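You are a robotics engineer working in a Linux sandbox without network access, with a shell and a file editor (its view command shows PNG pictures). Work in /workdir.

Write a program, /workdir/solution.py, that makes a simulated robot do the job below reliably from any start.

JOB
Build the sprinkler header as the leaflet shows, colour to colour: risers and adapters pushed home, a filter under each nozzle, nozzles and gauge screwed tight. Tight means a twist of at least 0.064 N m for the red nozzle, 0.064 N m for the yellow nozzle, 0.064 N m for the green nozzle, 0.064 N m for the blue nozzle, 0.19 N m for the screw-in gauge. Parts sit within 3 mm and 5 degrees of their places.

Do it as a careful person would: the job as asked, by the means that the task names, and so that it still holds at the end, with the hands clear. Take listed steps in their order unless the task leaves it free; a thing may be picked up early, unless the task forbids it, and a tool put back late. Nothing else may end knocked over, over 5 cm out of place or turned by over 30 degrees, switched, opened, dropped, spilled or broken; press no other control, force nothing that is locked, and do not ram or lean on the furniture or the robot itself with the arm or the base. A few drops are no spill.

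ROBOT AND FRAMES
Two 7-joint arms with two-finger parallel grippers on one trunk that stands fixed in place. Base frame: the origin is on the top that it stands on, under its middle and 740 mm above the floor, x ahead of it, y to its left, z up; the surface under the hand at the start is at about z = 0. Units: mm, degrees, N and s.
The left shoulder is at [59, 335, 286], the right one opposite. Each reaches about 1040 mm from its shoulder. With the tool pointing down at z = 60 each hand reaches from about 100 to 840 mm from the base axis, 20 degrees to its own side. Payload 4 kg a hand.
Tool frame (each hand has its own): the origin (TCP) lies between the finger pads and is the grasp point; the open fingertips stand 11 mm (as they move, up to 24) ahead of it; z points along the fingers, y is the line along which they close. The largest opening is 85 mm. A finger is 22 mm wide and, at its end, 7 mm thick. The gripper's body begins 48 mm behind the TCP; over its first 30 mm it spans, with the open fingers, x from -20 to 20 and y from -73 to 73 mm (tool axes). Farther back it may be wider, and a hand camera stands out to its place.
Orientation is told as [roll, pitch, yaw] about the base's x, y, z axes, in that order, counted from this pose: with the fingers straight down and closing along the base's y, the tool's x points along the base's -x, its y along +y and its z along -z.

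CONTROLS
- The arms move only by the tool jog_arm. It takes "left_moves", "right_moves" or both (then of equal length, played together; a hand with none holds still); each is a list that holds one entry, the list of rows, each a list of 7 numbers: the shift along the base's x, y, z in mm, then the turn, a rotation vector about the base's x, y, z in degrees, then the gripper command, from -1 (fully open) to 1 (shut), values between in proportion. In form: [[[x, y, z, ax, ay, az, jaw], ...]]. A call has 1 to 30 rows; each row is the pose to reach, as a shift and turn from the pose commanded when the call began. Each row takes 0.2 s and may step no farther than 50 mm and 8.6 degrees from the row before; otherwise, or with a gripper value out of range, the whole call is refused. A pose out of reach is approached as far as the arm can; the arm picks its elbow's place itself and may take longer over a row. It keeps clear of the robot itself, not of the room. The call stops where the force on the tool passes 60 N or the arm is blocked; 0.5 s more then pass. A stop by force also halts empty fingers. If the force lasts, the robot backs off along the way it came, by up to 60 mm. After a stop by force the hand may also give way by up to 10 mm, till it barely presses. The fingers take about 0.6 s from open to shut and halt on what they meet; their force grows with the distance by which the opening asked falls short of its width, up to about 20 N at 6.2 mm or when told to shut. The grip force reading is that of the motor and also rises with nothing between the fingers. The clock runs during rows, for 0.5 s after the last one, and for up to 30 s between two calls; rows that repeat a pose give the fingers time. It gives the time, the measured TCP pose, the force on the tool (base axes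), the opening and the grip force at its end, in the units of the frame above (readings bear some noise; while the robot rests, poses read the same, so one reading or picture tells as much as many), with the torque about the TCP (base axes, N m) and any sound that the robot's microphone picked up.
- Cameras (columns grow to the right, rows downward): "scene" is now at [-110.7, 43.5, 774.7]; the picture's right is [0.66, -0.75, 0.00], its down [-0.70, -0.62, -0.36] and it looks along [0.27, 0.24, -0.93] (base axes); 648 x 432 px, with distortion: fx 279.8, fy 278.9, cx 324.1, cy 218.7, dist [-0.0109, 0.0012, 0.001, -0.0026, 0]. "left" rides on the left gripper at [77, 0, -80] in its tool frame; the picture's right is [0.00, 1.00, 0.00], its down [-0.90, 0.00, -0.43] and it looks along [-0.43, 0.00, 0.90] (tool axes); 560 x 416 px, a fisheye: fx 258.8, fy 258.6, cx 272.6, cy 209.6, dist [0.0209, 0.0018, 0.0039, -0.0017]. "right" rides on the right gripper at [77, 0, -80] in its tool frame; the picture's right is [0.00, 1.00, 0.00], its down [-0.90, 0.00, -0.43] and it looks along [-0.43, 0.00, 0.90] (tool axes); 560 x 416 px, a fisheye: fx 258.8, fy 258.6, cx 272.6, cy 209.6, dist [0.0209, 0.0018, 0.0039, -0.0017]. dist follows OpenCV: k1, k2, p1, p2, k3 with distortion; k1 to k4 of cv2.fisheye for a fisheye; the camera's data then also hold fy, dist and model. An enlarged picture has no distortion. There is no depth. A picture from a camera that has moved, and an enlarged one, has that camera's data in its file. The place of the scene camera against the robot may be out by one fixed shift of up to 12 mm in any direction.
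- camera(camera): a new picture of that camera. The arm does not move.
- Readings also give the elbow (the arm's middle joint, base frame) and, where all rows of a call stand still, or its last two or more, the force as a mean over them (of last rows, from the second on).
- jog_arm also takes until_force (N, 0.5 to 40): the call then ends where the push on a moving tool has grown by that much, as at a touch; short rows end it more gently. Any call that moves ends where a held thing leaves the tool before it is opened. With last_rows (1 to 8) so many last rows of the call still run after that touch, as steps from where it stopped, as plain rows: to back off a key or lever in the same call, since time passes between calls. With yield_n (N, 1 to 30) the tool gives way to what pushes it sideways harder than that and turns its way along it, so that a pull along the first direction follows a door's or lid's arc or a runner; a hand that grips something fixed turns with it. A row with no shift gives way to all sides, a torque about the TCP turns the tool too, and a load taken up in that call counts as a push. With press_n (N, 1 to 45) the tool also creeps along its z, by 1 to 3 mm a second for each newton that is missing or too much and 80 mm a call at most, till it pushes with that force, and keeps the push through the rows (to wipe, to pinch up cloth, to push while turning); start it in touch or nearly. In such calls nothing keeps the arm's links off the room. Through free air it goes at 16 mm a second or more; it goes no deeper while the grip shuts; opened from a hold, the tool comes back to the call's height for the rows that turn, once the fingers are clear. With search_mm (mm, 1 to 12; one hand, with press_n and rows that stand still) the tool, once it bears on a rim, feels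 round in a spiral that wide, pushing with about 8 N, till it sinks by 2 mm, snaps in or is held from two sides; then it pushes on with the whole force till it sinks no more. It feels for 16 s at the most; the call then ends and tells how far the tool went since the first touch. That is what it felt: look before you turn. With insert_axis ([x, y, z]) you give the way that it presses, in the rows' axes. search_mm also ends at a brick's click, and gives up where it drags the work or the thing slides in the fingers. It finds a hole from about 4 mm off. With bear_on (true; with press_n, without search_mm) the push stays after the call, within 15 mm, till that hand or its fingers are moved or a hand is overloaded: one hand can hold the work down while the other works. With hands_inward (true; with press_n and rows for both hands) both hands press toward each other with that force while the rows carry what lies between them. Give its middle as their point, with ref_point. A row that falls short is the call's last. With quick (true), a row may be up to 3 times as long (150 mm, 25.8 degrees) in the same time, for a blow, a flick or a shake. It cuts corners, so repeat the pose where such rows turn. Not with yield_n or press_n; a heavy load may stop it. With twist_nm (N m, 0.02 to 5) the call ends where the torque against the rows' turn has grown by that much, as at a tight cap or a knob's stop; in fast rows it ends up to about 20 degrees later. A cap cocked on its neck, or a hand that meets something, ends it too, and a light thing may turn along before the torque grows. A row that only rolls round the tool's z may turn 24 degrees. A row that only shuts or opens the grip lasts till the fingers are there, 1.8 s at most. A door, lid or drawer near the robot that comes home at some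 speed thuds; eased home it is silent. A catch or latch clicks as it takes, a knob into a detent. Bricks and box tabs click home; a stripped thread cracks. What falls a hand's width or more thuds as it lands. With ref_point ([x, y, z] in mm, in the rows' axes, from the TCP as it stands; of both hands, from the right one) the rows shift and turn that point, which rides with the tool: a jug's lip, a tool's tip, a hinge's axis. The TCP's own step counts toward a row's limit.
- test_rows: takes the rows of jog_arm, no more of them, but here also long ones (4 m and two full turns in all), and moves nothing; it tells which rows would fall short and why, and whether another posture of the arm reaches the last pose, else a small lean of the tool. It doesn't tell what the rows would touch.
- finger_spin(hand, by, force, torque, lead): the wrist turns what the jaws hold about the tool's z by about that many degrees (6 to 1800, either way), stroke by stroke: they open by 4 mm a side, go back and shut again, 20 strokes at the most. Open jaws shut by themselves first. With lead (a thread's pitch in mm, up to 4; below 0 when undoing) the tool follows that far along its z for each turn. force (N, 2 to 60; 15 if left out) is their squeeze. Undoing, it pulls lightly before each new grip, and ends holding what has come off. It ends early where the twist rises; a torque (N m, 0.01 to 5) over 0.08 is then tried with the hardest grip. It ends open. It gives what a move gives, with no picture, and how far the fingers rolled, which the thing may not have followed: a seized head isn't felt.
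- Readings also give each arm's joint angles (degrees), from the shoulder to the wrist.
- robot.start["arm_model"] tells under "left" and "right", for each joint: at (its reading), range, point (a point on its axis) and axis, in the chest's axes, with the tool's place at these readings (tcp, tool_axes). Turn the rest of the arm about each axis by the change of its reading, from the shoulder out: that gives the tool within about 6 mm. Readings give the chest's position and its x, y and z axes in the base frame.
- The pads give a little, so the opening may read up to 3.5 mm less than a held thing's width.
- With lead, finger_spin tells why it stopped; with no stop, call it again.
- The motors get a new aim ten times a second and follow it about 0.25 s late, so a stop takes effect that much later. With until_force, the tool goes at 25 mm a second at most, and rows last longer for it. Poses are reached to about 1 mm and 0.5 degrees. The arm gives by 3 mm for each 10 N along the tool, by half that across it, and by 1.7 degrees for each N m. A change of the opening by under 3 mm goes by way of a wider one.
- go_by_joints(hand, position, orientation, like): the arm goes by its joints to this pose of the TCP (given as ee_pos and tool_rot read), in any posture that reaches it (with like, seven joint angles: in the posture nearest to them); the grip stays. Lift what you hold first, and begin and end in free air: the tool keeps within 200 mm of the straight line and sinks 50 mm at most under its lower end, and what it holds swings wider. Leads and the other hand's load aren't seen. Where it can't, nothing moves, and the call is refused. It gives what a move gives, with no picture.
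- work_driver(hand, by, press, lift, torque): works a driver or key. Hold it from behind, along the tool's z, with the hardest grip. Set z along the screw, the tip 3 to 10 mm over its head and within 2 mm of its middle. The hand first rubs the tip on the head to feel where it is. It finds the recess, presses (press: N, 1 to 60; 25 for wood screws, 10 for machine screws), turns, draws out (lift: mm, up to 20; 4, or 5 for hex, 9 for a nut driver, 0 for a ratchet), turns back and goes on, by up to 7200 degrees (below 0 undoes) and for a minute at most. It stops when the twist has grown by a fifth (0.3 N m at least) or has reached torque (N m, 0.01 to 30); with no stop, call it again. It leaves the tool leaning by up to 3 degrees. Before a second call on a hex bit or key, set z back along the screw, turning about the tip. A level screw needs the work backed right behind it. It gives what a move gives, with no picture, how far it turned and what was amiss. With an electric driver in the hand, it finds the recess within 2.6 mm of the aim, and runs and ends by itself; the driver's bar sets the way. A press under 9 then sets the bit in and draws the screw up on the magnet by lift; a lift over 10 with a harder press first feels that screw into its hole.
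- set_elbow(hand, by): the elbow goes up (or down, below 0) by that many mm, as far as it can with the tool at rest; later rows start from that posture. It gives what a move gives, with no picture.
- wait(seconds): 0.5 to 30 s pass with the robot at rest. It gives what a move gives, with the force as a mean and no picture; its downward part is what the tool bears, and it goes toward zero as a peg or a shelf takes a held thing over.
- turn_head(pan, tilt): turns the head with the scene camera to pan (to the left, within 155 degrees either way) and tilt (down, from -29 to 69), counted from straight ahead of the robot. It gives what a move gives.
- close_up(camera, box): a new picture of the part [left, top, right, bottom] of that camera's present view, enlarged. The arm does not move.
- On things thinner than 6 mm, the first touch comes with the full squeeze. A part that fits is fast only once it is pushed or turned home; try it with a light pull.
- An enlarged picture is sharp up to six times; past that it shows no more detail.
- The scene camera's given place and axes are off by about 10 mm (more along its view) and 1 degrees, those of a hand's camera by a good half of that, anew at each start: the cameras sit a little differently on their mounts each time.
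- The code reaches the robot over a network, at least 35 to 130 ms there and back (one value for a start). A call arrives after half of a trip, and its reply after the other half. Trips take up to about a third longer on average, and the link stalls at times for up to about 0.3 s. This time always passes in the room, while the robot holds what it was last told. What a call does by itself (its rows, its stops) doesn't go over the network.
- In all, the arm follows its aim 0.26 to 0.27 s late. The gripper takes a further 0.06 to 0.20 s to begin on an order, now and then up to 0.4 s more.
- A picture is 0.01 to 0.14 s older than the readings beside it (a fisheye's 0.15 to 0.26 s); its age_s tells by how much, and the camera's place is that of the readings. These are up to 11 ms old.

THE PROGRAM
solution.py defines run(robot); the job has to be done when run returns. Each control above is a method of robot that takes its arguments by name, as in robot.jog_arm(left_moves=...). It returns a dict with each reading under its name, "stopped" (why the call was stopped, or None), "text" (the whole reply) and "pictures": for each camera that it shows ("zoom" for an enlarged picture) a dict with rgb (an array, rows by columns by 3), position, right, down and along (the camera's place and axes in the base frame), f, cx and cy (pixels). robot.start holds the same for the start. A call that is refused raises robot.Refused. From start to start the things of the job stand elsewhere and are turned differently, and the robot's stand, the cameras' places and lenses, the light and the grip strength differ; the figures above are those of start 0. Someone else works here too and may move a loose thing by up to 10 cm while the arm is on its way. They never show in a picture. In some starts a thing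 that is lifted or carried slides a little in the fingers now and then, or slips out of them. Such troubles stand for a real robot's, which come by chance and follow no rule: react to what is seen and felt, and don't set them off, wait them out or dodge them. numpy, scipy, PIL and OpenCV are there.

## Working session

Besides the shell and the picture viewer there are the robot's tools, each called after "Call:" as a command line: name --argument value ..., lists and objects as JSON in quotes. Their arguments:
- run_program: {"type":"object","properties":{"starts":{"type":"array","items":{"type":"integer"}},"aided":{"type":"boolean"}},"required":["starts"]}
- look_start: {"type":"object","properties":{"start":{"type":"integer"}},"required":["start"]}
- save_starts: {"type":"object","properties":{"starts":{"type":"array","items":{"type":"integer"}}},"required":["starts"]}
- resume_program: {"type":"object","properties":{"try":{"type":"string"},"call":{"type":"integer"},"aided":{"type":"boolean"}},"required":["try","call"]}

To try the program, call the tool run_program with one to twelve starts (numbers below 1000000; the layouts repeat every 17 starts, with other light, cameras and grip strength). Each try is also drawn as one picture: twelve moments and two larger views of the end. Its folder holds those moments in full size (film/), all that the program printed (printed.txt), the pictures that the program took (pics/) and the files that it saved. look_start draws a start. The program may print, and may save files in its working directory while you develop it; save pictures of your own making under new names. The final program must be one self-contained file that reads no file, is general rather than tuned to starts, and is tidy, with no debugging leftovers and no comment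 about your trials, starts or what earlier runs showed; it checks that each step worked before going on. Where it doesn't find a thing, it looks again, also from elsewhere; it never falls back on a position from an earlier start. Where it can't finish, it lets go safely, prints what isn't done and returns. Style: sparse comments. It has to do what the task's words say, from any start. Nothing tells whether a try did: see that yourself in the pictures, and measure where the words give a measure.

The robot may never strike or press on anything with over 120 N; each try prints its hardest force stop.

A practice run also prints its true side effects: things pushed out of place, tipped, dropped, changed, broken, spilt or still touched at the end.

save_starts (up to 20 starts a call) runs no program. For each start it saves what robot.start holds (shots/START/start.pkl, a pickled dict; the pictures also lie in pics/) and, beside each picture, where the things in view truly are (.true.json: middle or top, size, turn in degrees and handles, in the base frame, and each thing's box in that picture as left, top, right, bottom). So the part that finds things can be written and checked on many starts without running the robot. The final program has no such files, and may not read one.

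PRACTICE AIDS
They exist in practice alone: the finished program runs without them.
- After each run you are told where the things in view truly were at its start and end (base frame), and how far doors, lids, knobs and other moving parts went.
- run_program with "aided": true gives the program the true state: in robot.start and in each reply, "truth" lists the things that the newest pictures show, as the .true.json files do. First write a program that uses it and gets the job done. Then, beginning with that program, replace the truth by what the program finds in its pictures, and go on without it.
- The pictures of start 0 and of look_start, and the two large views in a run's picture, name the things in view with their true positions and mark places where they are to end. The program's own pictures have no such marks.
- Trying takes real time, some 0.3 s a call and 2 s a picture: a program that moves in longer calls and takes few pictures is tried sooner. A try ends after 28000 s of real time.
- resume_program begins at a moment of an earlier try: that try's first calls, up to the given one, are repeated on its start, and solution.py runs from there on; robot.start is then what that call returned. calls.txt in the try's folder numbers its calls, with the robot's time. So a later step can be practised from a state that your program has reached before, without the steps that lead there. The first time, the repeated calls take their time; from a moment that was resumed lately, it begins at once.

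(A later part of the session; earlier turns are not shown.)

```bash
cd /workdir; cat dev/src/20_vision.py
```

```text
# ---------------------------------------------------------------- finding things

def circle_points(z, radius, sense=1):
    a = sense * np.linspace(0, 2 * np.pi, int(radius * 3) + 14, endpoint=False)
    step = sense * 2 * np.pi * radius / len(a)
    return np.c_[radius * np.cos(a), radius * np.sin(a), z + 0 * a], step * np.c_[-np.sin(a), np.cos(a), 0 * a]


@dataclass(frozen=True)
class Shape:
    """Stacked cylinders (from, to, radius, paint), circles (height, radius, 1 if lighter inside else -1),
    and the paint and level of the ground round it."""
    bands: tuple
    circles: tuple = ()
    ground: tuple = ()

    @property
    def length(self):
        return self.bands[-1][1]

    @property
    def radius(self):
        return max(band[2] for band in self.bands)

    @property
    def rims(self):
        return {(z, radius) for low, high, radius, _ in self.bands for z in (low, high)}

    def above(self, height):
        bands = tuple((max(low, height), high, *rest) for low, high, *rest in self.bands if high > height)
        return replace(self, bands=bands)

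    def surroundings(self, foot, axis):
        ends = np.array([at_height(foot + z * axis, self.ground[1]) for z in (0, self.length)])
        middles = np.linspace(*ends, int(np.linalg.norm(ends[1] - ends[0]) / 15) + 1)
        points = (middles[:, None] + circle_points(0, self.radius + 5)[0][::2]).reshape(-1, 3)
        return points[capsule_gaps(points, ends[:1], ends[1:], self.radius + 4.5)[:, 0] > 0]

    def hidden(self, points, eye):
        """Whether the shape itself hides points from the eye, all in its own frame."""
        d = eye - points
        d[:, 2] += 1e-6
        nearest = -(points[:, :2] * d[:, :2]).sum(1) / ((d[:, :2] ** 2).sum(1) + 1e-9)
        hidden = np.zeros(len(points), bool)
        for low, high, radius, _ in self.bands:
            enter, leave = np.sort((np.array([[low + 0.1], [high - 0.1]]) - points[:, 2]) / d[:, 2], 0)
            t = np.clip(nearest, np.maximum(enter, 0), leave)
            hidden |= (leave > 0) & (np.linalg.norm(points[:, :2] + t[:, None] * d[:, :2], axis=1) < radius - 0.1)
        return hidden

    def contours(self, eye):
        """Visible points on the outline and short steps along it."""
        points, steps = map(list, zip(*(circle_points(*rim) for rim in self.rims)))
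        for (low, high, radius, _), side in itertools.product(self.bands, (-1, 1)):
            if np.hypot(*eye[:2]) > radius:
                a = np.arctan2(eye[1], eye[0]) + side * np.arccos(radius / np.hypot(*eye[:2]))
                z = np.arange(low + 1, high, 2)
                points.append(np.c_[radius * np.cos(a) + 0 * z, radius * np.sin(a) + 0 * z, z])
                steps.append(np.tile(2 * UP, (len(z), 1)))
        points, steps = np.vstack(points), np.vstack(steps)
        seen = ~self.hidden(points, eye)
        return points[seen], steps[seen]

    def patches(self, eye):
        """For each paint, visible points on the surface and the area that each shows to the eye."""
        found = {}
        for low, high, radius, paint in self.bands:
            a, f = (x.ravel() for x in np.meshgrid(np.radians(np.arange(0, 360, 24)), (0.2, 0.5, 0.8)))
            out = np.c_[np.cos(a), np.sin(a), 0 * a]
            disc = out * radius * np.sqrt(f)[:, None]
            points = np.vstack([out * radius + np.outer(low + f * (high - low), UP), disc + low * UP, disc + high * UP])
            normals = np.vstack([out * 2 * (high - low), 0 * out - radius * UP, 0 * out + radius * UP])
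            area = (normals * unit(eye - points)).sum(1) * np.pi * radius / len(a)
            seen = (area > 0) & ~self.hidden(points, eye)
            if paint and seen.any():
                found.setdefault(paint, []).append(np.c_[points[seen], area[seen]])
        return {paint: np.vstack(rows) for paint, rows in found.items()}


@dataclass
class Match:
    foot: np.ndarray
    axis: np.ndarray
    edge: float
    paint: float
    ring: float

    @property
    def score(self):
        return self.paint * (self.edge + max(self.ring, self.edge))


def frame_along(axis):
    side = unit(np.cross(axis, [0.0, 1.0, 0.0] if abs(axis[1]) < 0.8 else [1.0, 0.0, 0.0]))
    return np.array([side, np.cross(axis, side), axis]).T


def compare(view, shape, foot, axis, shifts):
    """How well outline, paints and circles agree with the picture, for each shift of their image in pixels."""
    frame = frame_along(axis)
    eye = (view.eye - foot) @ frame
    scores = np.outer([0.0, 1.0, 0.0], np.ones(len(shifts)))
    directions, slopes = view.edges(foot)

    def trace(points, steps):
        pixels = view.project(foot + points @ frame.T)
        du, dv = (view.project(foot + (points + 0.01 * steps) @ frame.T) - pixels).T
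        return pixels + shifts[:, None], du, dv, np.hypot(du, dv) + 1e-9

    pixels, du, dv, length = trace(*shape.contours(eye))
    weights = np.c_[dv * dv - du * du, -2 * du * dv] / length[:, None] / length.sum()
    scores[0] = np.einsum('knc,nc->k', lookup(directions, pixels), weights)
    patches = shape.patches(eye)
    if shape.ground:
        points = (shape.surroundings(foot, axis) - foot) @ frame
        points = points[~shape.hidden(points, eye)]
        patches[shape.ground[0]] = np.c_[points, np.full(len(points), 8.0)]
    total = sum(np.sqrt(rows[:, 3].sum()) for rows in patches.values())
    for name, rows in patches.items():
        pixels = view.project(foot + rows[:, :3] @ frame.T) + shifts[:, None]
        area = rows[:, 3].sum()
        scores[1] *= (0.03 + lookup(view.paints[name], pixels) @ rows[:, 3] / area) ** (np.sqrt(area) / total)
    for circle in shape.circles if eye[2] > shape.length else ():
        pixels, du, dv, length = trace(*circle_points(*circle))
        weights = np.c_[dv, -du] / length.sum() / len(shape.circles)
        scores[2] += np.einsum('knc,nc->k', lookup(slopes, pixels), weights)
    return scores


def square_grid(reach, step):
    line = np.arange(-np.ceil(reach / step), np.ceil(reach / step) + 1) * step
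    return np.stack(np.meshgrid(line, line), -1).reshape(-1, 2)


def match(view, shape, foot, reach, axis=UP, normal=UP, pinched=None):
    """The shape's best place within reach of a guess, in the plane through the guess with this normal.

    Between the fingers it can hardly move in the direction in which it is `pinched`.
    """
    scale = view.pixels_per_mm(foot)
    coarse = max(1.0, reach * scale / 40, scale / 4)
    for span, step, weights in ((reach * scale, coarse, (0.5, 1, 1)), (2.5 * coarse, coarse / 2.5, (0.5, 0.3, 1)),
                                (coarse / 2.5, 0.2, (0.3, 0, 1))):
        shifts = square_grid(span, step)
        top = foot + axis * (shape.length if axis[2] > 0.7 else shape.length / 2)
        rays = view.ray(view.project(top) + shifts)
        moves = view.eye + rays * ((top - view.eye) @ normal / (rays @ normal))[:, None] - top
        if pinched is not None:
            near = np.abs(moves @ pinched) < 0.7
            shifts, moves = shifts[near], moves[near]
        scores = compare(view, shape, foot, axis, shifts)
        best = np.argmax(weights @ scores)
        foot = foot + moves[best]
    return Match(foot, axis, *scores[:, best])


def best_match(matches):
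    return max(matches, key=lambda found: found.score)


OUTLET_TOP, PITCH = 65.0, 70.0
SOCKET = Shape(((OUTLET_TOP - 0.3, OUTLET_TOP, 14.1, None),),
               ((OUTLET_TOP, 14.1, 1), (OUTLET_TOP, 12.0, -1), (OUTLET_TOP - 1.2, 10.7, -1)))
PORT = Shape(((OUTLET_TOP - 6.5, OUTLET_TOP, 11.4, 'brass'),), ((OUTLET_TOP, 11.4, 1), (OUTLET_TOP, 8.2, -1)))
# paint, weight, height, places along and across the manifold; it is measured from its middle towards the brass end
MANIFOLD_MARKS = (
    ('white', 1.0, 42, [(s, t) for s in range(-190, 181, 12) if abs(abs(s) - 105) > 14 for t in (-9, 9)]),
    ('black', 0.6, 45, [(s, t) for s in (-105, 105) for t in (-8, 0, 8)]),
    ('brass', 0.6, 40, [(s, t) for s in (195, 203, 211) for t in (-5, 5)]),
    ('bench', 1.0, 28, [(s, t) for s in range(-190, 200, 20) for t in (-30, 30)] + [(-215, 0)]))


def find_manifold(view, around, reach, bearings):
    """(score, middle, bearing of the brass end) where the manifold's paints fit best."""
    cell, border = 4.0, 60
    nx, ny = (int(r / cell) for r in reach)
    x, y = np.meshgrid(*(around[i] + cell * np.arange(-n - border, n + border) for i, n in enumerate((nx, ny))),
                       indexing='ij')
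    maps = [lookup(view.paints[paint], view.project(np.dstack([x, y, z + 0 * x])))
            for paint, _, z, _ in MANIFOLD_MARKS]
    found = []
    for bearing in bearings:
        score = 0
        for layer, (_, weight, _, places) in zip(maps, MANIFOLD_MARKS):
            offsets = np.array(places) @ np.array([heading(bearing), heading(bearing + 90)])[:, :2]
            for i, j in np.rint(offsets / cell).astype(int) + border:
                score = score + layer[i:i + 2 * nx, j:j + 2 * ny] * (weight / len(places))
        i, j = np.add(np.unravel_index(score.argmax(), score.shape), border)
        found.append((score.max(), np.array([x[i, j], y[i, j], 0.0]), bearing))
    return max(found, key=lambda item: item[0])


def outlets(middle, bearing):
    """Where the gauge's port and the four sockets stand on the bench, from the brass end on."""
    return middle + np.outer(np.arange(2, -3, -1) * PITCH, heading(bearing))


def calibrate(close_ups, middle, bearing):
    """A camera's mounting error and the manifold's middle and bearing, from (view, outlet, guess); None if unsure."""
    spread = np.array([3, 3, 7, 0.4, 0.4, 0.4, 50, 50, 10])
    x = start = np.r_[np.zeros(6), middle[:2], bearing]
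    views, numbers, guesses = map(list, zip(*close_ups))

    def places(x):
        for view in views:
            view.correct(x[:6])
        return outlets(at_height(x[6:8], 0), x[8])[numbers]

    def errors(x):
        misses = [view.on_plane(pixel, OUTLET_TOP) - place for view, pixel, place in zip(views, pixels, places(x))]
        return np.r_[np.array(misses)[:, :2].ravel(), 0.4 * (x - start) / spread]

    places(x)
    for reach in (14, 4, 1):
        found = [match(view, SOCKET, guess, reach) for view, guess in zip(views, guesses)]
        pixels = [view.project(socket.foot + OUTLET_TOP * UP) for view, socket in zip(views, found)]
        x = least_squares(errors, x, loss='soft_l1', f_scale=0.5).x
        guesses = places(x)
    agree = [socket.ring > 0.4 and np.linalg.norm(socket.foot - guess) < 1 for socket, guess in zip(found, guesses)]
    if sum(agree) >= max(10, 0.6 * len(agree)):
        return x[:6], at_height(x[6:8], 0), x[8]
```

```bash
cd /workdir; cat dev/src/25_parts.py
```

```text
# ---------------------------------------------------------------- the parts

ORDER = ('red', 'yellow', 'green', 'blue')
RISER_LENGTH = dict(zip(ORDER, (65.0, 83.0, 101.0, 119.0)))
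RACK_TOP = 30.0
LEAD = 1.5
YAWS, TILTS = np.arange(0, 360, 5), np.arange(-75, 76, 15)


@dataclass(frozen=True)
class Kind:
    width: float  # between the fingers
    reach: float  # of the fingertips below its top
    overlap: float  # of its foot with what it is fitted to
    sure: float  # the least score of a true sighting
    push: float  # with which it is pressed home
    tilts: tuple  # at which it can rest
    racked: float = 0.0  # height of its foot in a rack
    thread: float = 0.0  # how much of the overlap is screwed
    torque: float = 0.0
    snaps: bool = False


KINDS = {
    'gauge': Kind(42.8, 18.5, 13.0, 0.8, 5, (0, 59, 90, 180), racked=18.0, thread=9.0, torque=0.28),
    'riser': Kind(27.4, 27.5, 17.5, 0.45, 28, (0, 87.5), racked=10.0, snaps=True),
    'adapter': Kind(27.2, 28.5, 15.0, 0.7, 28, (0, 90, 180), snaps=True),
    'filter': Kind(13.7, 7.5, 21.0, 0.55, 5, (0, 85.5, 180), racked=12.0),
    'nozzle': Kind(24.4, 17.5, 18.0, 0.75, 22, (0, 90, 180), thread=4.8, torque=0.085),
}


def shape_of(name, colour):
    n = RISER_LENGTH.get(colour, 0)
    return {
        'gauge': Shape(((0, 25.2, 6.5, 'brass'), (25.2, 39.6, 21.5, 'black'), (39.6, 44, 21.6, 'grey')),
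                       ((44, 19.6, 1), (44.3, 1.6, -1))),
        'riser': Shape(((1.4, n - 28.1, 10.7, 'grey'), (n - 28.1, n - 15.7, 13.5, colour), (n - 15.7, n - 1, 7.9, None),
                        (n - 1, n, 6.8, None)), ((n, 4.9, -1),)),
        'adapter': Shape(((0, 21.2, 13.3, colour), (21.2, 38.6, 13.3, 'black'), (38.6, 47.4, 8.4, 'black'),
                          (47.4, 48, 7.7, 'black')), ((47, 5.5, -1),)),
        'filter': Shape(((1.2, 21.5, 5.0, None), (21.5, 29.3, 6.6, 'grey'), (29.3, 30, 5.9, 'grey'))),
        'nozzle': Shape(((0, 19.9, 12.05, colour), (19.9, 23.4, 9, colour), (23.4, 24.1, 8.3, colour),
                         (24.1, 25.3, 1.9, None)), ((25.3, 1.9, 1),)),
    }[name]


def blobs(view, paint, z, least, most):
    """The middles of patches of a paint, taken to lie at height z, whose area in square mm is in range."""
    _, _, stats, pixels = cv2.connectedComponentsWithStats((view.paints[paint] > 0.5).astype(np.uint8))
    points = view.on_plane(pixels, z)
    areas = stats[:, cv2.CC_STAT_AREA] * (np.linalg.norm(points - view.eye, axis=1) / view.focal[0]) ** 2
    return points[1:][((areas > least) & (areas < most) & view.shows(points))[1:]]


@dataclass(eq=False)
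class Part:
    name: str
    colour: str = None
    foot: np.ndarray = None
    axis: np.ndarray = field(default_factory=UP.copy)
    seen_from: float = np.inf  # how far off the camera was that gave its place
    lost: bool = True
    home: bool = False
    tight: bool = False
    turned: float = 0.0

    def __post_init__(self):
        self.kind, self.shape = KINDS[self.name], shape_of(self.name, self.colour)
        self.paints = {'gauge': ('black', 'grey'), 'filter': ('grey',)}.get(self.name, (self.colour,))
        # how far from the foot its first paint is
        self.mark = next((low + high) / 2 for low, high, _, paint in self.shape.bands if paint == self.paints[0])

    def __str__(self):
        return f'{self.colour} {self.name}' if self.colour else self.name

    @property
    def top(self):
        return self.foot + self.shape.length * self.axis

    @property
    def middle(self):
        return (self.foot + self.top) / 2

    @property
    def tilt(self):
        return round(angle_between(self.axis, UP))

    @property
    def crown(self):
        return self.shape.above(self.shape.length - self.kind.reach - 1)

    def clearance(self, axis):
        """How high the foot is over a surface on which the part rests."""
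        return max(0, *(radius * np.hypot(*axis[:2]) - z * axis[2] for z, radius in self.shape.rims))

    def laid(self, spot, bearing):
        """Its foot and axis when it lies on a spot of the bench."""
        axis = turn(bearing * UP) @ turn([0, min(self.kind.tilts, key=lambda tilt: abs(tilt - 90)), 0]) @ UP
        return at_height(spot - axis * self.shape.length / 2, self.clearance(axis)), axis

    def ground(self, foot, axis):
        return RACK_TOP if foot[2] - self.clearance(axis) > 5 else 0.0

    def looks(self, foot, axis=UP):
        ground = self.ground(foot, axis)
        shape = self.shape.above(ground - foot[2]) if axis[2] > 0.99 else self.shape
        return replace(shape, ground=('wood' if ground else 'bench', ground))

    def blocks(self):
        slant = np.hypot(*self.axis[:2])
        ends = [(*(self.foot + np.outer(band[:2], self.axis)), band[2]) for band in self.shape.bands]
        return [(a, b, radius, max(a[2], b[2]) + radius * slant) for a, b, radius in ends]

    def spot(self, view, wanted):
        """All that may be this part as it is laid out, at places that are `wanted`."""
        z = self.kind.racked
        if self.colour:
            seeds = blobs(view, self.colour, z + self.mark, 25, 2500)
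        else:
            area = np.pi * self.shape.radius ** 2
            seeds = blobs(view, 'white', z + self.shape.length, 0.3 * area, 3 * area)
        return [match(view, self.looks(z * UP), at_height(seed, z), 14) for seed in seeds if wanted(seed)]

    def refine(self, view, foot, axis, reach, swings=((-12, -6, 6, 12), (-3, 3), (-1.5, 1.5))):
        """The best match near a guess; a lying part is also swung round."""
        shape = self.looks(foot, axis)
        best = match(view, shape, foot, reach, axis)
        for angles in swings if abs(axis[2]) < 0.99 else ():
            pivot = foot + self.mark * axis
            best = best_match([best] + [match(view, shape, pivot - self.mark * swung, reach, swung)
                                        for swung in turn(np.outer(angles, UP)) @ axis])
            foot, axis, reach = best.foot, best.axis, 3
        return best

    def identify(self, view, point):
        """The best match, in any way in which the part may come to rest, with its mark in line with the point."""
        axes = [turn([0, tilt, 0]) @ UP for tilt in self.kind.tilts]
        rests = [(axis, ground + self.clearance(axis)) for axis in axes for ground in (0, RACK_TOP)]
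        rests += [(UP, self.kind.racked)] if self.kind.racked else []
        feet = [view.on_plane(view.project(point), z + self.mark * axis[2]) - self.mark * axis for axis, z in rests]
        swings = (range(15, 360, 15), (-8, -4, 4, 8))
        return best_match(self.refine(view, foot, axis, 14, swings) for foot, (axis, _) in zip(feet, rests))

    def suspects(self, view, wanted):
        """Places at which the view may show this part, in whatever way it rests; the likeliest first."""
        area = self.shape.radius ** 2
        seeds = [seed for paint in self.paints
                 for seed in blobs(view, paint, self.shape.radius, 0.3 * area, 14 * area) if wanted(seed)]
        seeds.sort(key=lambda seed: angle_between(seed - view.eye, view.axes[:, 2]))
        found = sorted((self.identify(view, seed) for seed in seeds[:12]), key=lambda each: -each.score)
        return [each.foot + self.mark * each.axis for each in found if each.score > 0.25]


FINGERTIP, HALF_PAD, SPARE_OPENING = 23.5, 11.0, 14.0
PAD = np.array([[x, 0.0, z] for x in range(-10, 11) for z in range(4, 23)])


@dataclass
class Hold:
    """A part's foot and axis in the tool frame; the pads have it `along` that axis, where it has this width."""
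    part: Part
    foot: np.ndarray
    axis: np.ndarray
    along: float
    width: float

    @classmethod
    def by_top(cls, part, lean, offset=0.0):
        across, _, axis = tool_axes(0, lean)
        along = part.shape.length - part.kind.reach + np.abs(axis) @ [HALF_PAD, 0, 7]
        return cls(part, (FINGERTIP - 7) * UP - along * axis + offset * across, axis,
                   min(along, part.shape.length - 4), part.kind.width)

    @classmethod
    def off_ground(cls, part, axis, along, width, tilt, side=0.5):
        """As deep between the fingers as the ground allows at this tilt, from one side of the pads (0) to the other (1)."""
        heights = (PAD - FINGERTIP * UP) @ tool_axes(0, tilt)[2] + HALF_PAD * abs(np.sin(np.radians(tilt)))
        wanted = part.clearance(part.axis) + along * part.axis[2] - 3.0
        misses = np.abs(heights - wanted)
        points = PAD[misses < misses.min() + 0.5]
        return cls(part, points[round(side * (len(points) - 1))] - along * axis, axis, along, width)

    @property
    def lean(self):
        return np.degrees(np.arctan2(self.axis[0], -self.axis[2]))

    @property
    def endwise(self):
        return abs(self.axis[1]) > 0.7

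    @property
    def pinch(self):
        return self.foot + self.along * self.axis

    @property
    def centred(self):
        return abs(self.lean) < 2.5 and abs(self.pinch[0]) < 1.2

    @property
    def sound(self):
        """Whether the pads have enough of the part, and no more of the hand meets it."""
        along, radius = np.array([(z, band[2]) for band in self.part.shape.bands for z in np.arange(*band[:2])]).T
        x, _, z = (self.foot + np.outer(along, self.axis)).T
        between = (np.abs(x) < HALF_PAD) & (z < FINGERTIP - 1) & (2 * radius > self.width - 1.5)
        fouling = (np.abs(x) < 26) & (z < FINGERTIP + 8) & (2 * radius > self.width + 1.5)
        return self.endwise or between.sum() >= 5 and not fouling.any() and z.min() > -34

    def serves(self, axis):
        """Whether the part can be given this axis with the fingers pointing no higher than level."""
        return axis[2] < 0.99 or not self.endwise and abs(self.lean) < 92

    def fits(self, gap):
        return abs(gap - self.width) < 3.5

    def slid(self, drop, lean):
        """The hold after the part has slid along the fingers and swivelled between them."""
        spin = turn([0, -lean, 0])
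        return replace(self, foot=self.pinch + spin @ (self.foot - self.pinch) + drop * UP, axis=spin @ self.axis)

    def poses(self, foot, axis):
        """The tool's positions and axes that have the part on this foot with this axis; the fingers close level."""
        tilt, bearing = angle_between(axis, UP), bearing_of(axis)
        if self.endwise:
            axes = tool_axes(bearing - 90 * np.sign(self.axis[1]), TILTS)
        elif abs(axis[2]) > 0.99:
            axes = tool_axes(YAWS, self.lean + tilt)
        else:
            axes = tool_axes(bearing + np.array([0, 180]), self.lean + np.array([tilt, -tilt]))
        return foot + self.along * axis - axes @ self.pinch, axes

    def outline(self):
        points = np.vstack([circle_points(*rim)[0][::5] for rim in self.part.shape.rims])
        return self.foot + points @ frame_along(self.axis).T

    def seen(self, view, position, axes, shape, reach):
        """How well the picture shows the part near where it is held, and the hold that it shows."""
        found = match(view, shape, position + axes @ self.foot, reach, axes @ self.axis, axes[:, 2], axes[:, 1])
        return found, replace(self, foot=(found.foot - position) @ axes)

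    def follow(self, view, position, axes):
        """Like `seen`, but the part may have slid and swivelled."""
        def trial(hold, reach):
            found, hold = hold.seen(view, position, axes, self.part.shape, reach)
            across, _, drop = np.abs(hold.pinch - self.pinch)
            moved = 0.03 * across + 0.015 * drop + 0.004 * abs(hold.lean - self.lean)
            return found.edge + 0.3 * found.ring - moved, found, hold

        best = trial(self, 3)
        for drops, leans, reach in (((0, 3, 6, 10), range(-24, 25, 6), 3), ((-2, 0, 2), (-4, -2, 0, 2, 4), 2),
                                    ((-1, 0, 1), (-1, 0, 1), 1), ((-0.5, 0, 0.5), (-0.4, 0, 0.4), 0.5)):
            best = max([best] + [trial(best[2].slid(*change), reach) for change in itertools.product(drops, leans)],
                       key=lambda item: item[0])
        return best[1:]


def top_holds(part):
    for lean, offset in itertools.product((0, 4, -4, 10, -10, 20, -20, 30, -30, 45, -45, 60, -60), (0, 6, -6)):
        yield 15 * bool(lean) + tilt_cost(lean) + 3 * abs(offset), Hold.by_top(part, lean, offset)


def fallen_holds(part):
    shape = part.shape
    places = [(along, 2 * radius) for low, high, radius, _ in shape.bands if high - low > 7
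              for along in np.linspace(low + 3.5, high - 3.5, min(int((high - low) / 5), 4))]
    for tilt, way in itertools.product(TILTS, (1, -1)):
        axis = tool_axes(0, tilt - way * angle_between(part.axis, UP))[2]
        for along, width in places:
            cost = tilt_cost(tilt) + 40 * abs(along / shape.length - 0.65) + 2 * (2 * shape.radius - width)
            yield cost, Hold.off_ground(part, axis, along, width, tilt)
        for side in (0.5, 0, 1) if shape.length < 70 and abs(part.axis[2]) < 0.1 else ():
            hold = Hold.off_ground(part, way * heading(90), shape.length / 2, shape.length, tilt, side)
            yield tilt_cost(tilt) + 30 + 50 * abs(side - 0.5), hold


def tilt_cost(tilt):
    return 0.6 * np.abs(tilt) + 0.006 * tilt ** 2


def grasps(part):
    """(cost, hold, spare opening of the fingers) of the ways to take a part, the cheapest first."""
    holds = [(cost, hold) for cost, hold in (fallen_holds if part.tilt else top_holds)(part) if hold.sound]
    return sorted(((cost + extra, hold, spare) for cost, hold in holds
                   for extra, spare in ((0, SPARE_OPENING), (35, SPARE_OPENING / 2))), key=lambda grasp: grasp[0])
```

```bash
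cd /workdir; cat dev/src/30_arm.py dev/src/40_plan.py
```

```text
# ---------------------------------------------------------------- arms

FLIP = np.diag([-1.0, 1.0, -1.0])
UPPER_ARM, FOREARM, WRIST_TO_TCP, LINK_RADIUS = 420.8, 314.3, 309.5, 48.0
FULL_GAP = 85.0


def tool_axes(yaw, tilt=0.0):
    """Fingers down and closing level; a tilt over zero leans the wrist away from the camera's side."""
    angles = np.stack(np.broadcast_arrays(yaw, tilt), -1)
    return Rotation.from_euler('ZY', angles, degrees=True).as_matrix() @ FLIP


def box_points(*ranges):
    grid = np.array(list(itertools.product(
        *(np.linspace(a, b, int(abs(b - a) / 14) + 2) for a, b in ranges))))
    sides = ((grid == grid.min(0)) | (grid == grid.max(0))).sum(1)
    return grid[(sides >= 2) | (grid[:, 2] == grid[:, 2].max())]


@lru_cache(maxsize=64)
def hand_points(gap):
    """Points on the outline of the gripper, its camera and the wrist, in the tool frame."""
    half = gap / 2
    knuckle = 64 + 9 * gap / FULL_GAP
    finger = [box_points((-11, 11), (half, half + 8), (FINGERTIP, 16)),
              box_points((-11, 11), (half, half + 14), (15, -20))]
    finger += [box_points((-18, 18), (half, np.interp(z, (20, 60), (half + 16, knuckle))), (-z, -z - 1))
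               for z in (22, 34, 46)]
    finger = np.vstack(finger)
    wrist = [at_height(r * heading(a), -z) for z, r in [(80, 38), (100, 38), *((z, 47) for z in range(120, 320, 25))]
             for a in range(0, 360, 20)]
    return np.vstack([finger, finger * [1, -1, 1], wrist,
                      box_points((-20, 20), (-knuckle, knuckle), (-56, -90)),
                      box_points((-20, 20), (-40, 40), (-47, -48)),
                      box_points((30, 97), (-22, 22), (-76, -115)),
                      box_points((30, 78), (-46, 46), (-122, -174)),
                      box_points((-30, -53), (-25, 25), (-78, -122))])


class Arm:
    def __init__(self, rig, side):
        self.rig, self.side = rig, side
        self.mirror = np.array([1.0, 1.0 if side == 'left' else -1.0, 1.0])
        self.model = {k: np.array(v) for k, v in rig.robot.start['arm_model'][side].items()}
        self.chest = np.array(rig.state['chest position'])
        self.shoulder = at_height(self.model['point'][0], 0) + self.chest
        self.aim = self.position, self.axes
        self.opening = FULL_GAP
        self.load = None
        self.fix = np.zeros(6)
        self.rest = None
        self.parked = False
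        self.goal, self.shunned = None, []
        self.lens = rig.robot.camera(camera=side)['pictures'][side]
        self.camera_at = (self.lens['position'] - self.position) @ self.axes
        self.camera_axes = self.axes.T @ View(self.lens).axes

    def reading(self, name):
        return np.array(self.rig.state[f'{self.side}_{name}'], float)

    @property
    def position(self):
        return self.reading('ee_pos')

    @property
    def axes(self):
        return Rotation.from_euler('xyz', self.reading('tool_rot'), degrees=True).as_matrix() @ FLIP

    @property
    def joints(self):
        return self.reading('joint angles')

    @property
    def gap(self):
        return float(self.reading('finger_gap'))

    @property
    def foot(self):
        return self.position + self.axes @ self.load.foot

    @property
    def holding(self):
        return self.load is not None and self.load.fits(self.gap)

    def solve(self, position, axes):
        """Elbow-up joint angles for one pose or many, and by how much they stay within their working range."""
        tool = (axes * self.mirror * self.mirror[:, None]).reshape(-1, 3, 3)
        w = (position - self.shoulder) * self.mirror - WRIST_TO_TCP * tool[:, :, 2]
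        span = np.linalg.norm(w, axis=1)
        bend = np.arccos(np.clip((span ** 2 - UPPER_ARM ** 2 - FOREARM ** 2) / (2 * UPPER_ARM * FOREARM), -1, 1))
        swing = np.arctan2(w[:, 1], w[:, 0])
        lean = np.arccos(w[:, 2] / span) - np.arctan2(FOREARM * np.sin(bend), UPPER_ARM + FOREARM * np.cos(bend))
        forearm = Rotation.from_euler('ZY', np.c_[swing, lean + bend]).as_matrix()
        m = forearm.transpose(0, 2, 1) @ tool
        q = np.degrees(np.c_[-swing, lean, 0 * lean, bend, np.arctan2(m[:, 1, 2], m[:, 0, 2]),
                             np.arccos(np.clip(m[:, 2, 2], -1, 1)), np.arctan2(-m[:, 2, 1], m[:, 2, 0])])
        low, high = self.model['range'].T
        margin = np.minimum(q - low - [30, 3, 0, 14, 35, 127, 9], high - q - [30, 3, 0, 0, 35, 2, 9]).min(1)
        return (q, margin) if np.ndim(axes) == 3 else (q[0], margin[0])

    def ceiling(self, position, axes):
        """How high the tool can go straight up from a pose."""
        levels = np.arange(position[2], max(position[2], 540) + 1, 5)
        q, _ = self.solve(at_height(position, 0) + np.outer(levels, UP), np.tile(axes, (len(levels), 1, 1)))
        low, high = self.model['range'].T
        beyond = (q[:, 3] < low[3] + 12) | (q[:, 3] > high[3]) | (q[:, 5] > high[5] - 1)
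        return levels[np.argmax(np.r_[beyond[1:], True])]

    def forward(self, joints):
        """TCP, tool axes and the places of shoulder, elbow and wrist at these joint angles."""
        m = self.model
        spin, shift, places = np.eye(3), self.chest, []
        for point, step in zip(m['point'], turn(m['axis'] * (joints - m['at'])[:, None])):
            places.append(spin @ point + shift)
            spin, shift = spin @ step, shift + spin @ (point - step @ point)
        return spin @ m['tcp'] + shift, spin @ m['tool_axes'].T, places[1::2]

    def outline(self):
        points = hand_points(self.opening or self.gap)
        return points if self.load is None else np.vstack([points, self.load.outline()])

    def capsules(self, joints=None):
        tcp, axes, (shoulder, elbow, wrist) = self.forward(self.joints if joints is None else joints)
        return [(at_height(self.shoulder, 0), self.shoulder, LINK_RADIUS), (shoulder, elbow, LINK_RADIUS + 4),
                (elbow, wrist, LINK_RADIUS), (wrist, tcp, LINK_RADIUS),
                (tcp - 130 * axes[:, 2], tcp - 70 * axes[:, 2], 100.0)]

    def jog(self, rows, **options):
        """Runs rows of shift and turn; gives why they ended early, if they did."""
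        jaw = 1 - 2 * self.opening / FULL_GAP
        moves = [[[*map(float, row), float(jaw)] for row in rows]]
        reply = self.rig.call('jog_arm', **{f'{self.side}_moves': moves}, **options)
        stop = reply['stopped'] or ('out of reach' if 'out of reach' in reply['text'] else None)
        if stop or 'press_n' in options:
            self.aim = self.position, self.axes
        else:
            self.aim = self.aim[0] + rows[-1][:3], turn(rows[-1][3:]) @ self.aim[1]
        return stop

    def slide(self, position, axes=None, step=30.0, settle=2, **options):
        shift = position - self.aim[0]
        spin = np.zeros(3) if axes is None else Rotation.from_matrix(axes @ self.aim[1].T).as_rotvec(degrees=True)
        count = int(max(min(np.linalg.norm(shift) / step, 27), np.linalg.norm(spin) / 8)) + 1
        parts = [*np.linspace(0, 1, count + 1)[1:], *[1] * settle]
        return self.jog([np.r_[shift, spin] * p for p in parts], **options)

    def move(self, position, axes=None, **options):
        stop = self.slide(position, axes, **options)
        if stop:
            raise Trouble(f'the {self.side} arm stopped on its way ({stop})')

    def trim(self, position, point=np.zeros(3)):
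        """Makes up for the arm's own error, till a point of the tool frame is at the position."""
        for _ in range(3):
            miss = position - self.position - self.axes @ point
            if np.linalg.norm(miss * [1, 1, 0.6]) > 0.45:
                self.move(self.aim[0] + miss, settle=1)

    def press(self, depth, force):
        """Goes straight down till the push has grown by the force; gives whether it has."""
        return bool(self.slide(self.aim[0] - depth * UP, step=2, until_force=force))

    def spin(self, degrees, torque):
        """Gives why the turning ended early, if it did, and how far the fingers rolled."""
        reply = self.rig.call('finger_spin', hand=self.side, by=degrees, force=30, torque=torque,
                              lead=float(np.sign(degrees)) * (LEAD + 0.5))
        self.aim, self.opening = (self.position, self.axes), self.gap
        return reply['stopped'], abs(reply.get('fingers rolled', 0.0))

    def grip(self, opening):
        self.opening = float(np.clip(opening, 0, FULL_GAP))
        self.jog([np.zeros(6)])

    def swing(self, position, axes):
        angles = Rotation.from_matrix(axes @ FLIP).as_euler('xyz', degrees=True)
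        self.parked = False
        try:
            reply = self.rig.call('go_by_joints', hand=self.side, position=position.tolist(),
                                  orientation=angles.tolist(), like=self.solve(position, axes)[0].tolist())
        except self.rig.robot.Refused as refusal:
            raise Trouble(f'the {self.side} arm cannot go there ({refusal})')
        self.aim = self.position, self.axes
        if reply['stopped'] or np.linalg.norm(self.position - position) > 5:
            raise Trouble(f'the {self.side} arm did not arrive ({reply["stopped"]})')

    def view(self, picture):
        return View({**picture, 'position': self.position + self.axes @ self.camera_at}, self.fix)

    def picture(self):
        return self.view(self.rig.robot.camera(camera=self.side)['pictures'][self.side])

    def close_up(self, point, radius):
        right, down, along = (self.axes @ self.camera_axes).T
        whole = self.view({**self.lens, 'right': right, 'down': down, 'along': along})
        return self.rig.close_up(self.side, whole, point, radius)

    def view_load(self):
        shape = self.load.part.shape
        return self.close_up(self.foot + self.axes @ self.load.axis * shape.length / 2, shape.length / 2 + 20)


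class Rig:
    def __init__(self, robot):
        self.robot = robot
        self.state = robot.start
        self.arms = [Arm(self, side) for side in ('left', 'right')]
        ahead = heading(self.state['head pan, tilt'][0])
        self.mast = [(0 * UP, 10 * UP, 50.0), (80 * UP, 80 * UP + 55 * ahead, 36.0),
                     (80 * UP, 780 * UP - 60 * ahead, 45.0)]

    def call(self, control, **arguments):
        self.state = getattr(self.robot, control)(**arguments)
        return self.state

    def heard(self, sound):
        return sound in str(self.state.get('heard'))

    def other(self, arm):
        return self.arms[arm is self.arms[0]]

    def scene(self):
        return View(self.robot.camera(camera='scene')['pictures']['scene'])

    def close_up(self, camera, whole, point, radius):
        """An enlarged picture of the ball round the point; `whole` is the camera's present view."""
        half = int(np.clip(whole.focal[0] * radius / np.linalg.norm(point - whole.eye), 47, 150))
        corner = np.clip(whole.project(point) - half, 0, whole.size - 2 * half).astype(int)
        zoom = self.robot.close_up(camera=camera, box=[*corner.tolist(), *(corner + 2 * half).tolist()])
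        return View(zoom['pictures']['zoom'], whole.fix, whole)


# ---------------------------------------------------------------- planning

def columns(rows):
    return [np.array(column) for column in zip(*rows)]


class Blocks:
    """Things on the bench, each as (end, end, radius, top), within bounds that tell the room left at points."""

    def __init__(self, blocks, bounds):
        a, b, radius, self.tops = columns(blocks)
        self.outlines, self.bounds = (a[:, :2], b[:, :2], radius), bounds
        self.least = np.minimum(a, b)[:, :2] - radius[:, None]
        self.most = np.maximum(a, b)[:, :2] + radius[:, None]

    def gap(self, points, headroom=0.0, enough=25.0):
        """The least sideways room of the points, if it is less than enough."""
        room = min(enough, self.bounds(points))
        for tier in (self.tops < 55, self.tops >= 55):
            low = points[points[:, 2] < self.tops[tier].max(initial=0) + headroom]
            if len(low):
                near = tier & ((self.least < low[:, :2].max(0) + room) & (self.most > low[:, :2].min(0) - room)).all(1)
                if near.any():
                    gaps = capsule_gaps(low[:, :2], *(values[near] for values in self.outlines))
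                    room = gaps[low[:, 2:] < self.tops[near] + headroom].min(initial=room)
        return room

    def hide(self, eye, point, margin=0.0):
        line = np.linspace(point, eye, 70)
        return (capsule_gaps(line[:, :2], *self.outlines)[line[:, 2:] < self.tops + margin] < margin).any()


class Space:
    """What one arm must keep clear of: the blocks and the robot, whose other arm is at rest.

    Plans keep a `reserve`, so that they still hold when things turn out a little differently.
    """

    def __init__(self, arm, blocks, reserve=2.0):
        other = arm.rig.other(arm)
        self.arm, self.blocks, self.reserve = arm, blocks, reserve
        self.robot = arm.rig.mast + other.capsules(other.rest) + [(other.shoulder - 60 * UP, other.shoulder, 75.0)]

    def bench_room(self, position, axes, points, headroom, floor):
        cloud = position + points @ axes.T
        return self.blocks.gap(cloud, headroom) if cloud[:, 2].min() > floor else -100.0

    def robot_room(self, joints, position, axes, points):
        """The room of hand and links to the robot itself, and of the links to all else."""
        own = self.arm.capsules(joints)
        links = np.vstack([np.linspace(a, b, 12) for a, b, _ in own[1:3]])
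        return min(capsule_gaps(position + points[::3] @ axes.T, *columns(self.robot + own[:2])).min(),
                   self.blocks.gap(links - LINK_RADIUS * UP, 10.0, 150.0) - 20,
                   capsule_gaps(links, *columns(self.robot)).min() - LINK_RADIUS)

    def strain(self, joints, since):
        """A cost for long ways, for awkward postures and for those that have led to trouble."""
        over = np.maximum(np.abs(joints[:, 3:] - [90, 0, 65, 0]) - [45, 70, 40, 120], 0)
        cost = 0.1 * np.abs(joints - since).max(1) + over @ [0.6, 0.3, 0.5, 0.1]
        return cost + sum(40 * (np.abs(joints - shunned).max(1) < 25) for shunned in self.arm.shunned)

    def best_pose(self, poses, points, extra=0.0, least=0.5, enough=12.0, floor=1.0, since=None, rise=0.0, limit=np.inf):
        """The cheapest (cost, position, axes, joints) of the poses, given as positions and axes; or None."""
        positions, axes = poses
        joints, margin = self.arm.solve(positions, axes)
        raised, raised_margin = self.arm.solve(positions + rise * UP, axes)
        costs = extra + self.strain(joints, self.arm.joints if since is None else since)
        best = None
        for i in sorted(np.flatnonzero(np.minimum(margin, raised_margin) > self.reserve), key=lambda i: costs[i]):
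            if costs[i] > limit:
                break
            bench = self.bench_room(positions[i], axes[i], points, 2.0, floor + self.reserve / 2)
            cost = costs[i] + 4 * max(enough - bench, 0)
            if bench < least + self.reserve or cost > limit:
                continue
            robot = self.robot_room(joints[i], positions[i], axes[i], points)
            if rise and 0 < robot < 35 + rise:
                robot = min(robot, self.robot_room(raised[i], positions[i] + rise * UP, axes[i], points))
            cost += max(35 - robot, 0)
            if robot > 6 + 2 * self.reserve and cost < limit:
                limit, best = cost, (cost, positions[i], axes[i], joints[i])
        return best

    def clear(self, first, last, lift, points, escape):
        """Whether a swing of the joints keeps clear; it begins by `lift` off the place that `first` gives.

        To `escape` from a tight spot it is enough that the room does not shrink.
        """
        rooms, least = [], 12
        for t in np.linspace(0, 1, int(np.abs(last - first).max() / 5) + 3):
            joints = first + t * (last - first)
            position, axes, _ = self.arm.forward(joints)
            position += (1 - t) * lift
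            bench = self.bench_room(position, axes, points, 18.0, 62.0)
            if escape and t == 0:
                least = min(least, bench - 5)
            if bench < least:
                return False
            rooms.append(self.robot_room(joints, position, axes, points))
        return min(rooms) > min(15, rooms[0] - 2, rooms[-1] - 2)

    def route(self, start, goal, points):
        """The lowest two places, over the start and the goal, between which a swing of the joints is clear."""
        (a, a_axes, a_joints), (b, b_axes) = start, goal
        a_top, b_top = self.arm.ceiling(a, a_axes), self.arm.ceiling(b, b_axes)
        for level in np.arange(min(a[2], b[2]), max(a_top, b_top) + 20, 20):
            ends = at_height(a, np.clip(level, a[2], a_top)), at_height(b, np.clip(level, b[2], b_top))
            (first, margin), (last, _) = self.arm.solve(ends[0], a_axes), self.arm.solve(ends[1], b_axes)
            lift = np.zeros(3)
            if level <= a[2] or margin < 0 or abs(a_joints[2]) > 30:
                first, lift = a_joints, ends[0] - a
            if self.clear(first, last, lift, points, escape=ends[0][2] > 440):
                return ends

    def ways(self, position, axes):
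        """Routes to the pose, as lists of (ends, axes): straight on, or by way of a pose in front of the shoulder."""
        arm, points = self.arm, self.arm.outline()
        here, vias = (*arm.aim, arm.joints), []
        yield [(self.route(here, (position, axes), points), axes)]
        for bearing, out, roll in itertools.product(range(-50, 51, 25), (300, 430), range(-120, 121, 60)):
            via = at_height(arm.shoulder + out * heading(bearing), 400), tool_axes(180 + bearing + roll)
            vias.append((*via, arm.solve(*via)[0]))
        vias.sort(key=lambda via: np.linalg.norm(via[2] - here[2]) + np.linalg.norm(via[2] - arm.goal))
        for via in vias[::2]:
            first = self.route(here, via[:2], points)
            yield [(first, via[1]), (first and self.route(via, (position, axes), points), axes)]

    def travel(self, position, axes):
        """Up, over and down to the pose."""
        arm = self.arm
        arm.goal = arm.solve(position, axes)[0]
        legs = next((legs for legs in self.ways(position, axes) if all(ends for ends, _ in legs)), None)
        if not legs:
            raise Trouble(f'no clear way for the {arm.side} arm')
        for (first, last), leg_axes in legs:
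            if abs(first[2] - arm.aim[0][2]) > 1:
                arm.move(first, settle=0)
            arm.swing(last, leg_axes)
        if last[2] > position[2] + 1:
            arm.move(position, axes)

    def viewpoint(self, point, distance, yaws, screen=None):
        """A pose from which the hand's camera looks steeply down on the point, past the blocks of the screen; or None."""
        arm, poses = self.arm, []
        sight = arm.camera_axes @ unit(np.array([0, -0.1, 1]))
        for yaw, tilt, farther in itertools.product(yaws, (-20, -10, 0, 15, 30, 45, 60), (0, 40, 80)):
            axes = tool_axes(yaw, tilt)
            eye = point - (distance + farther) * axes @ sight
            hidden = sum(screen.hide(eye, point, margin) for margin in (0, 4, 10)) if screen else 0
            poses.append((0.4 * abs(tilt - 5) + 0.2 * farther + 40 * hidden, eye - axes @ arm.camera_at, axes))
        extra, *poses = columns(poses)
        return self.best_pose(poses, arm.outline(), extra, least=18, enough=20)
```

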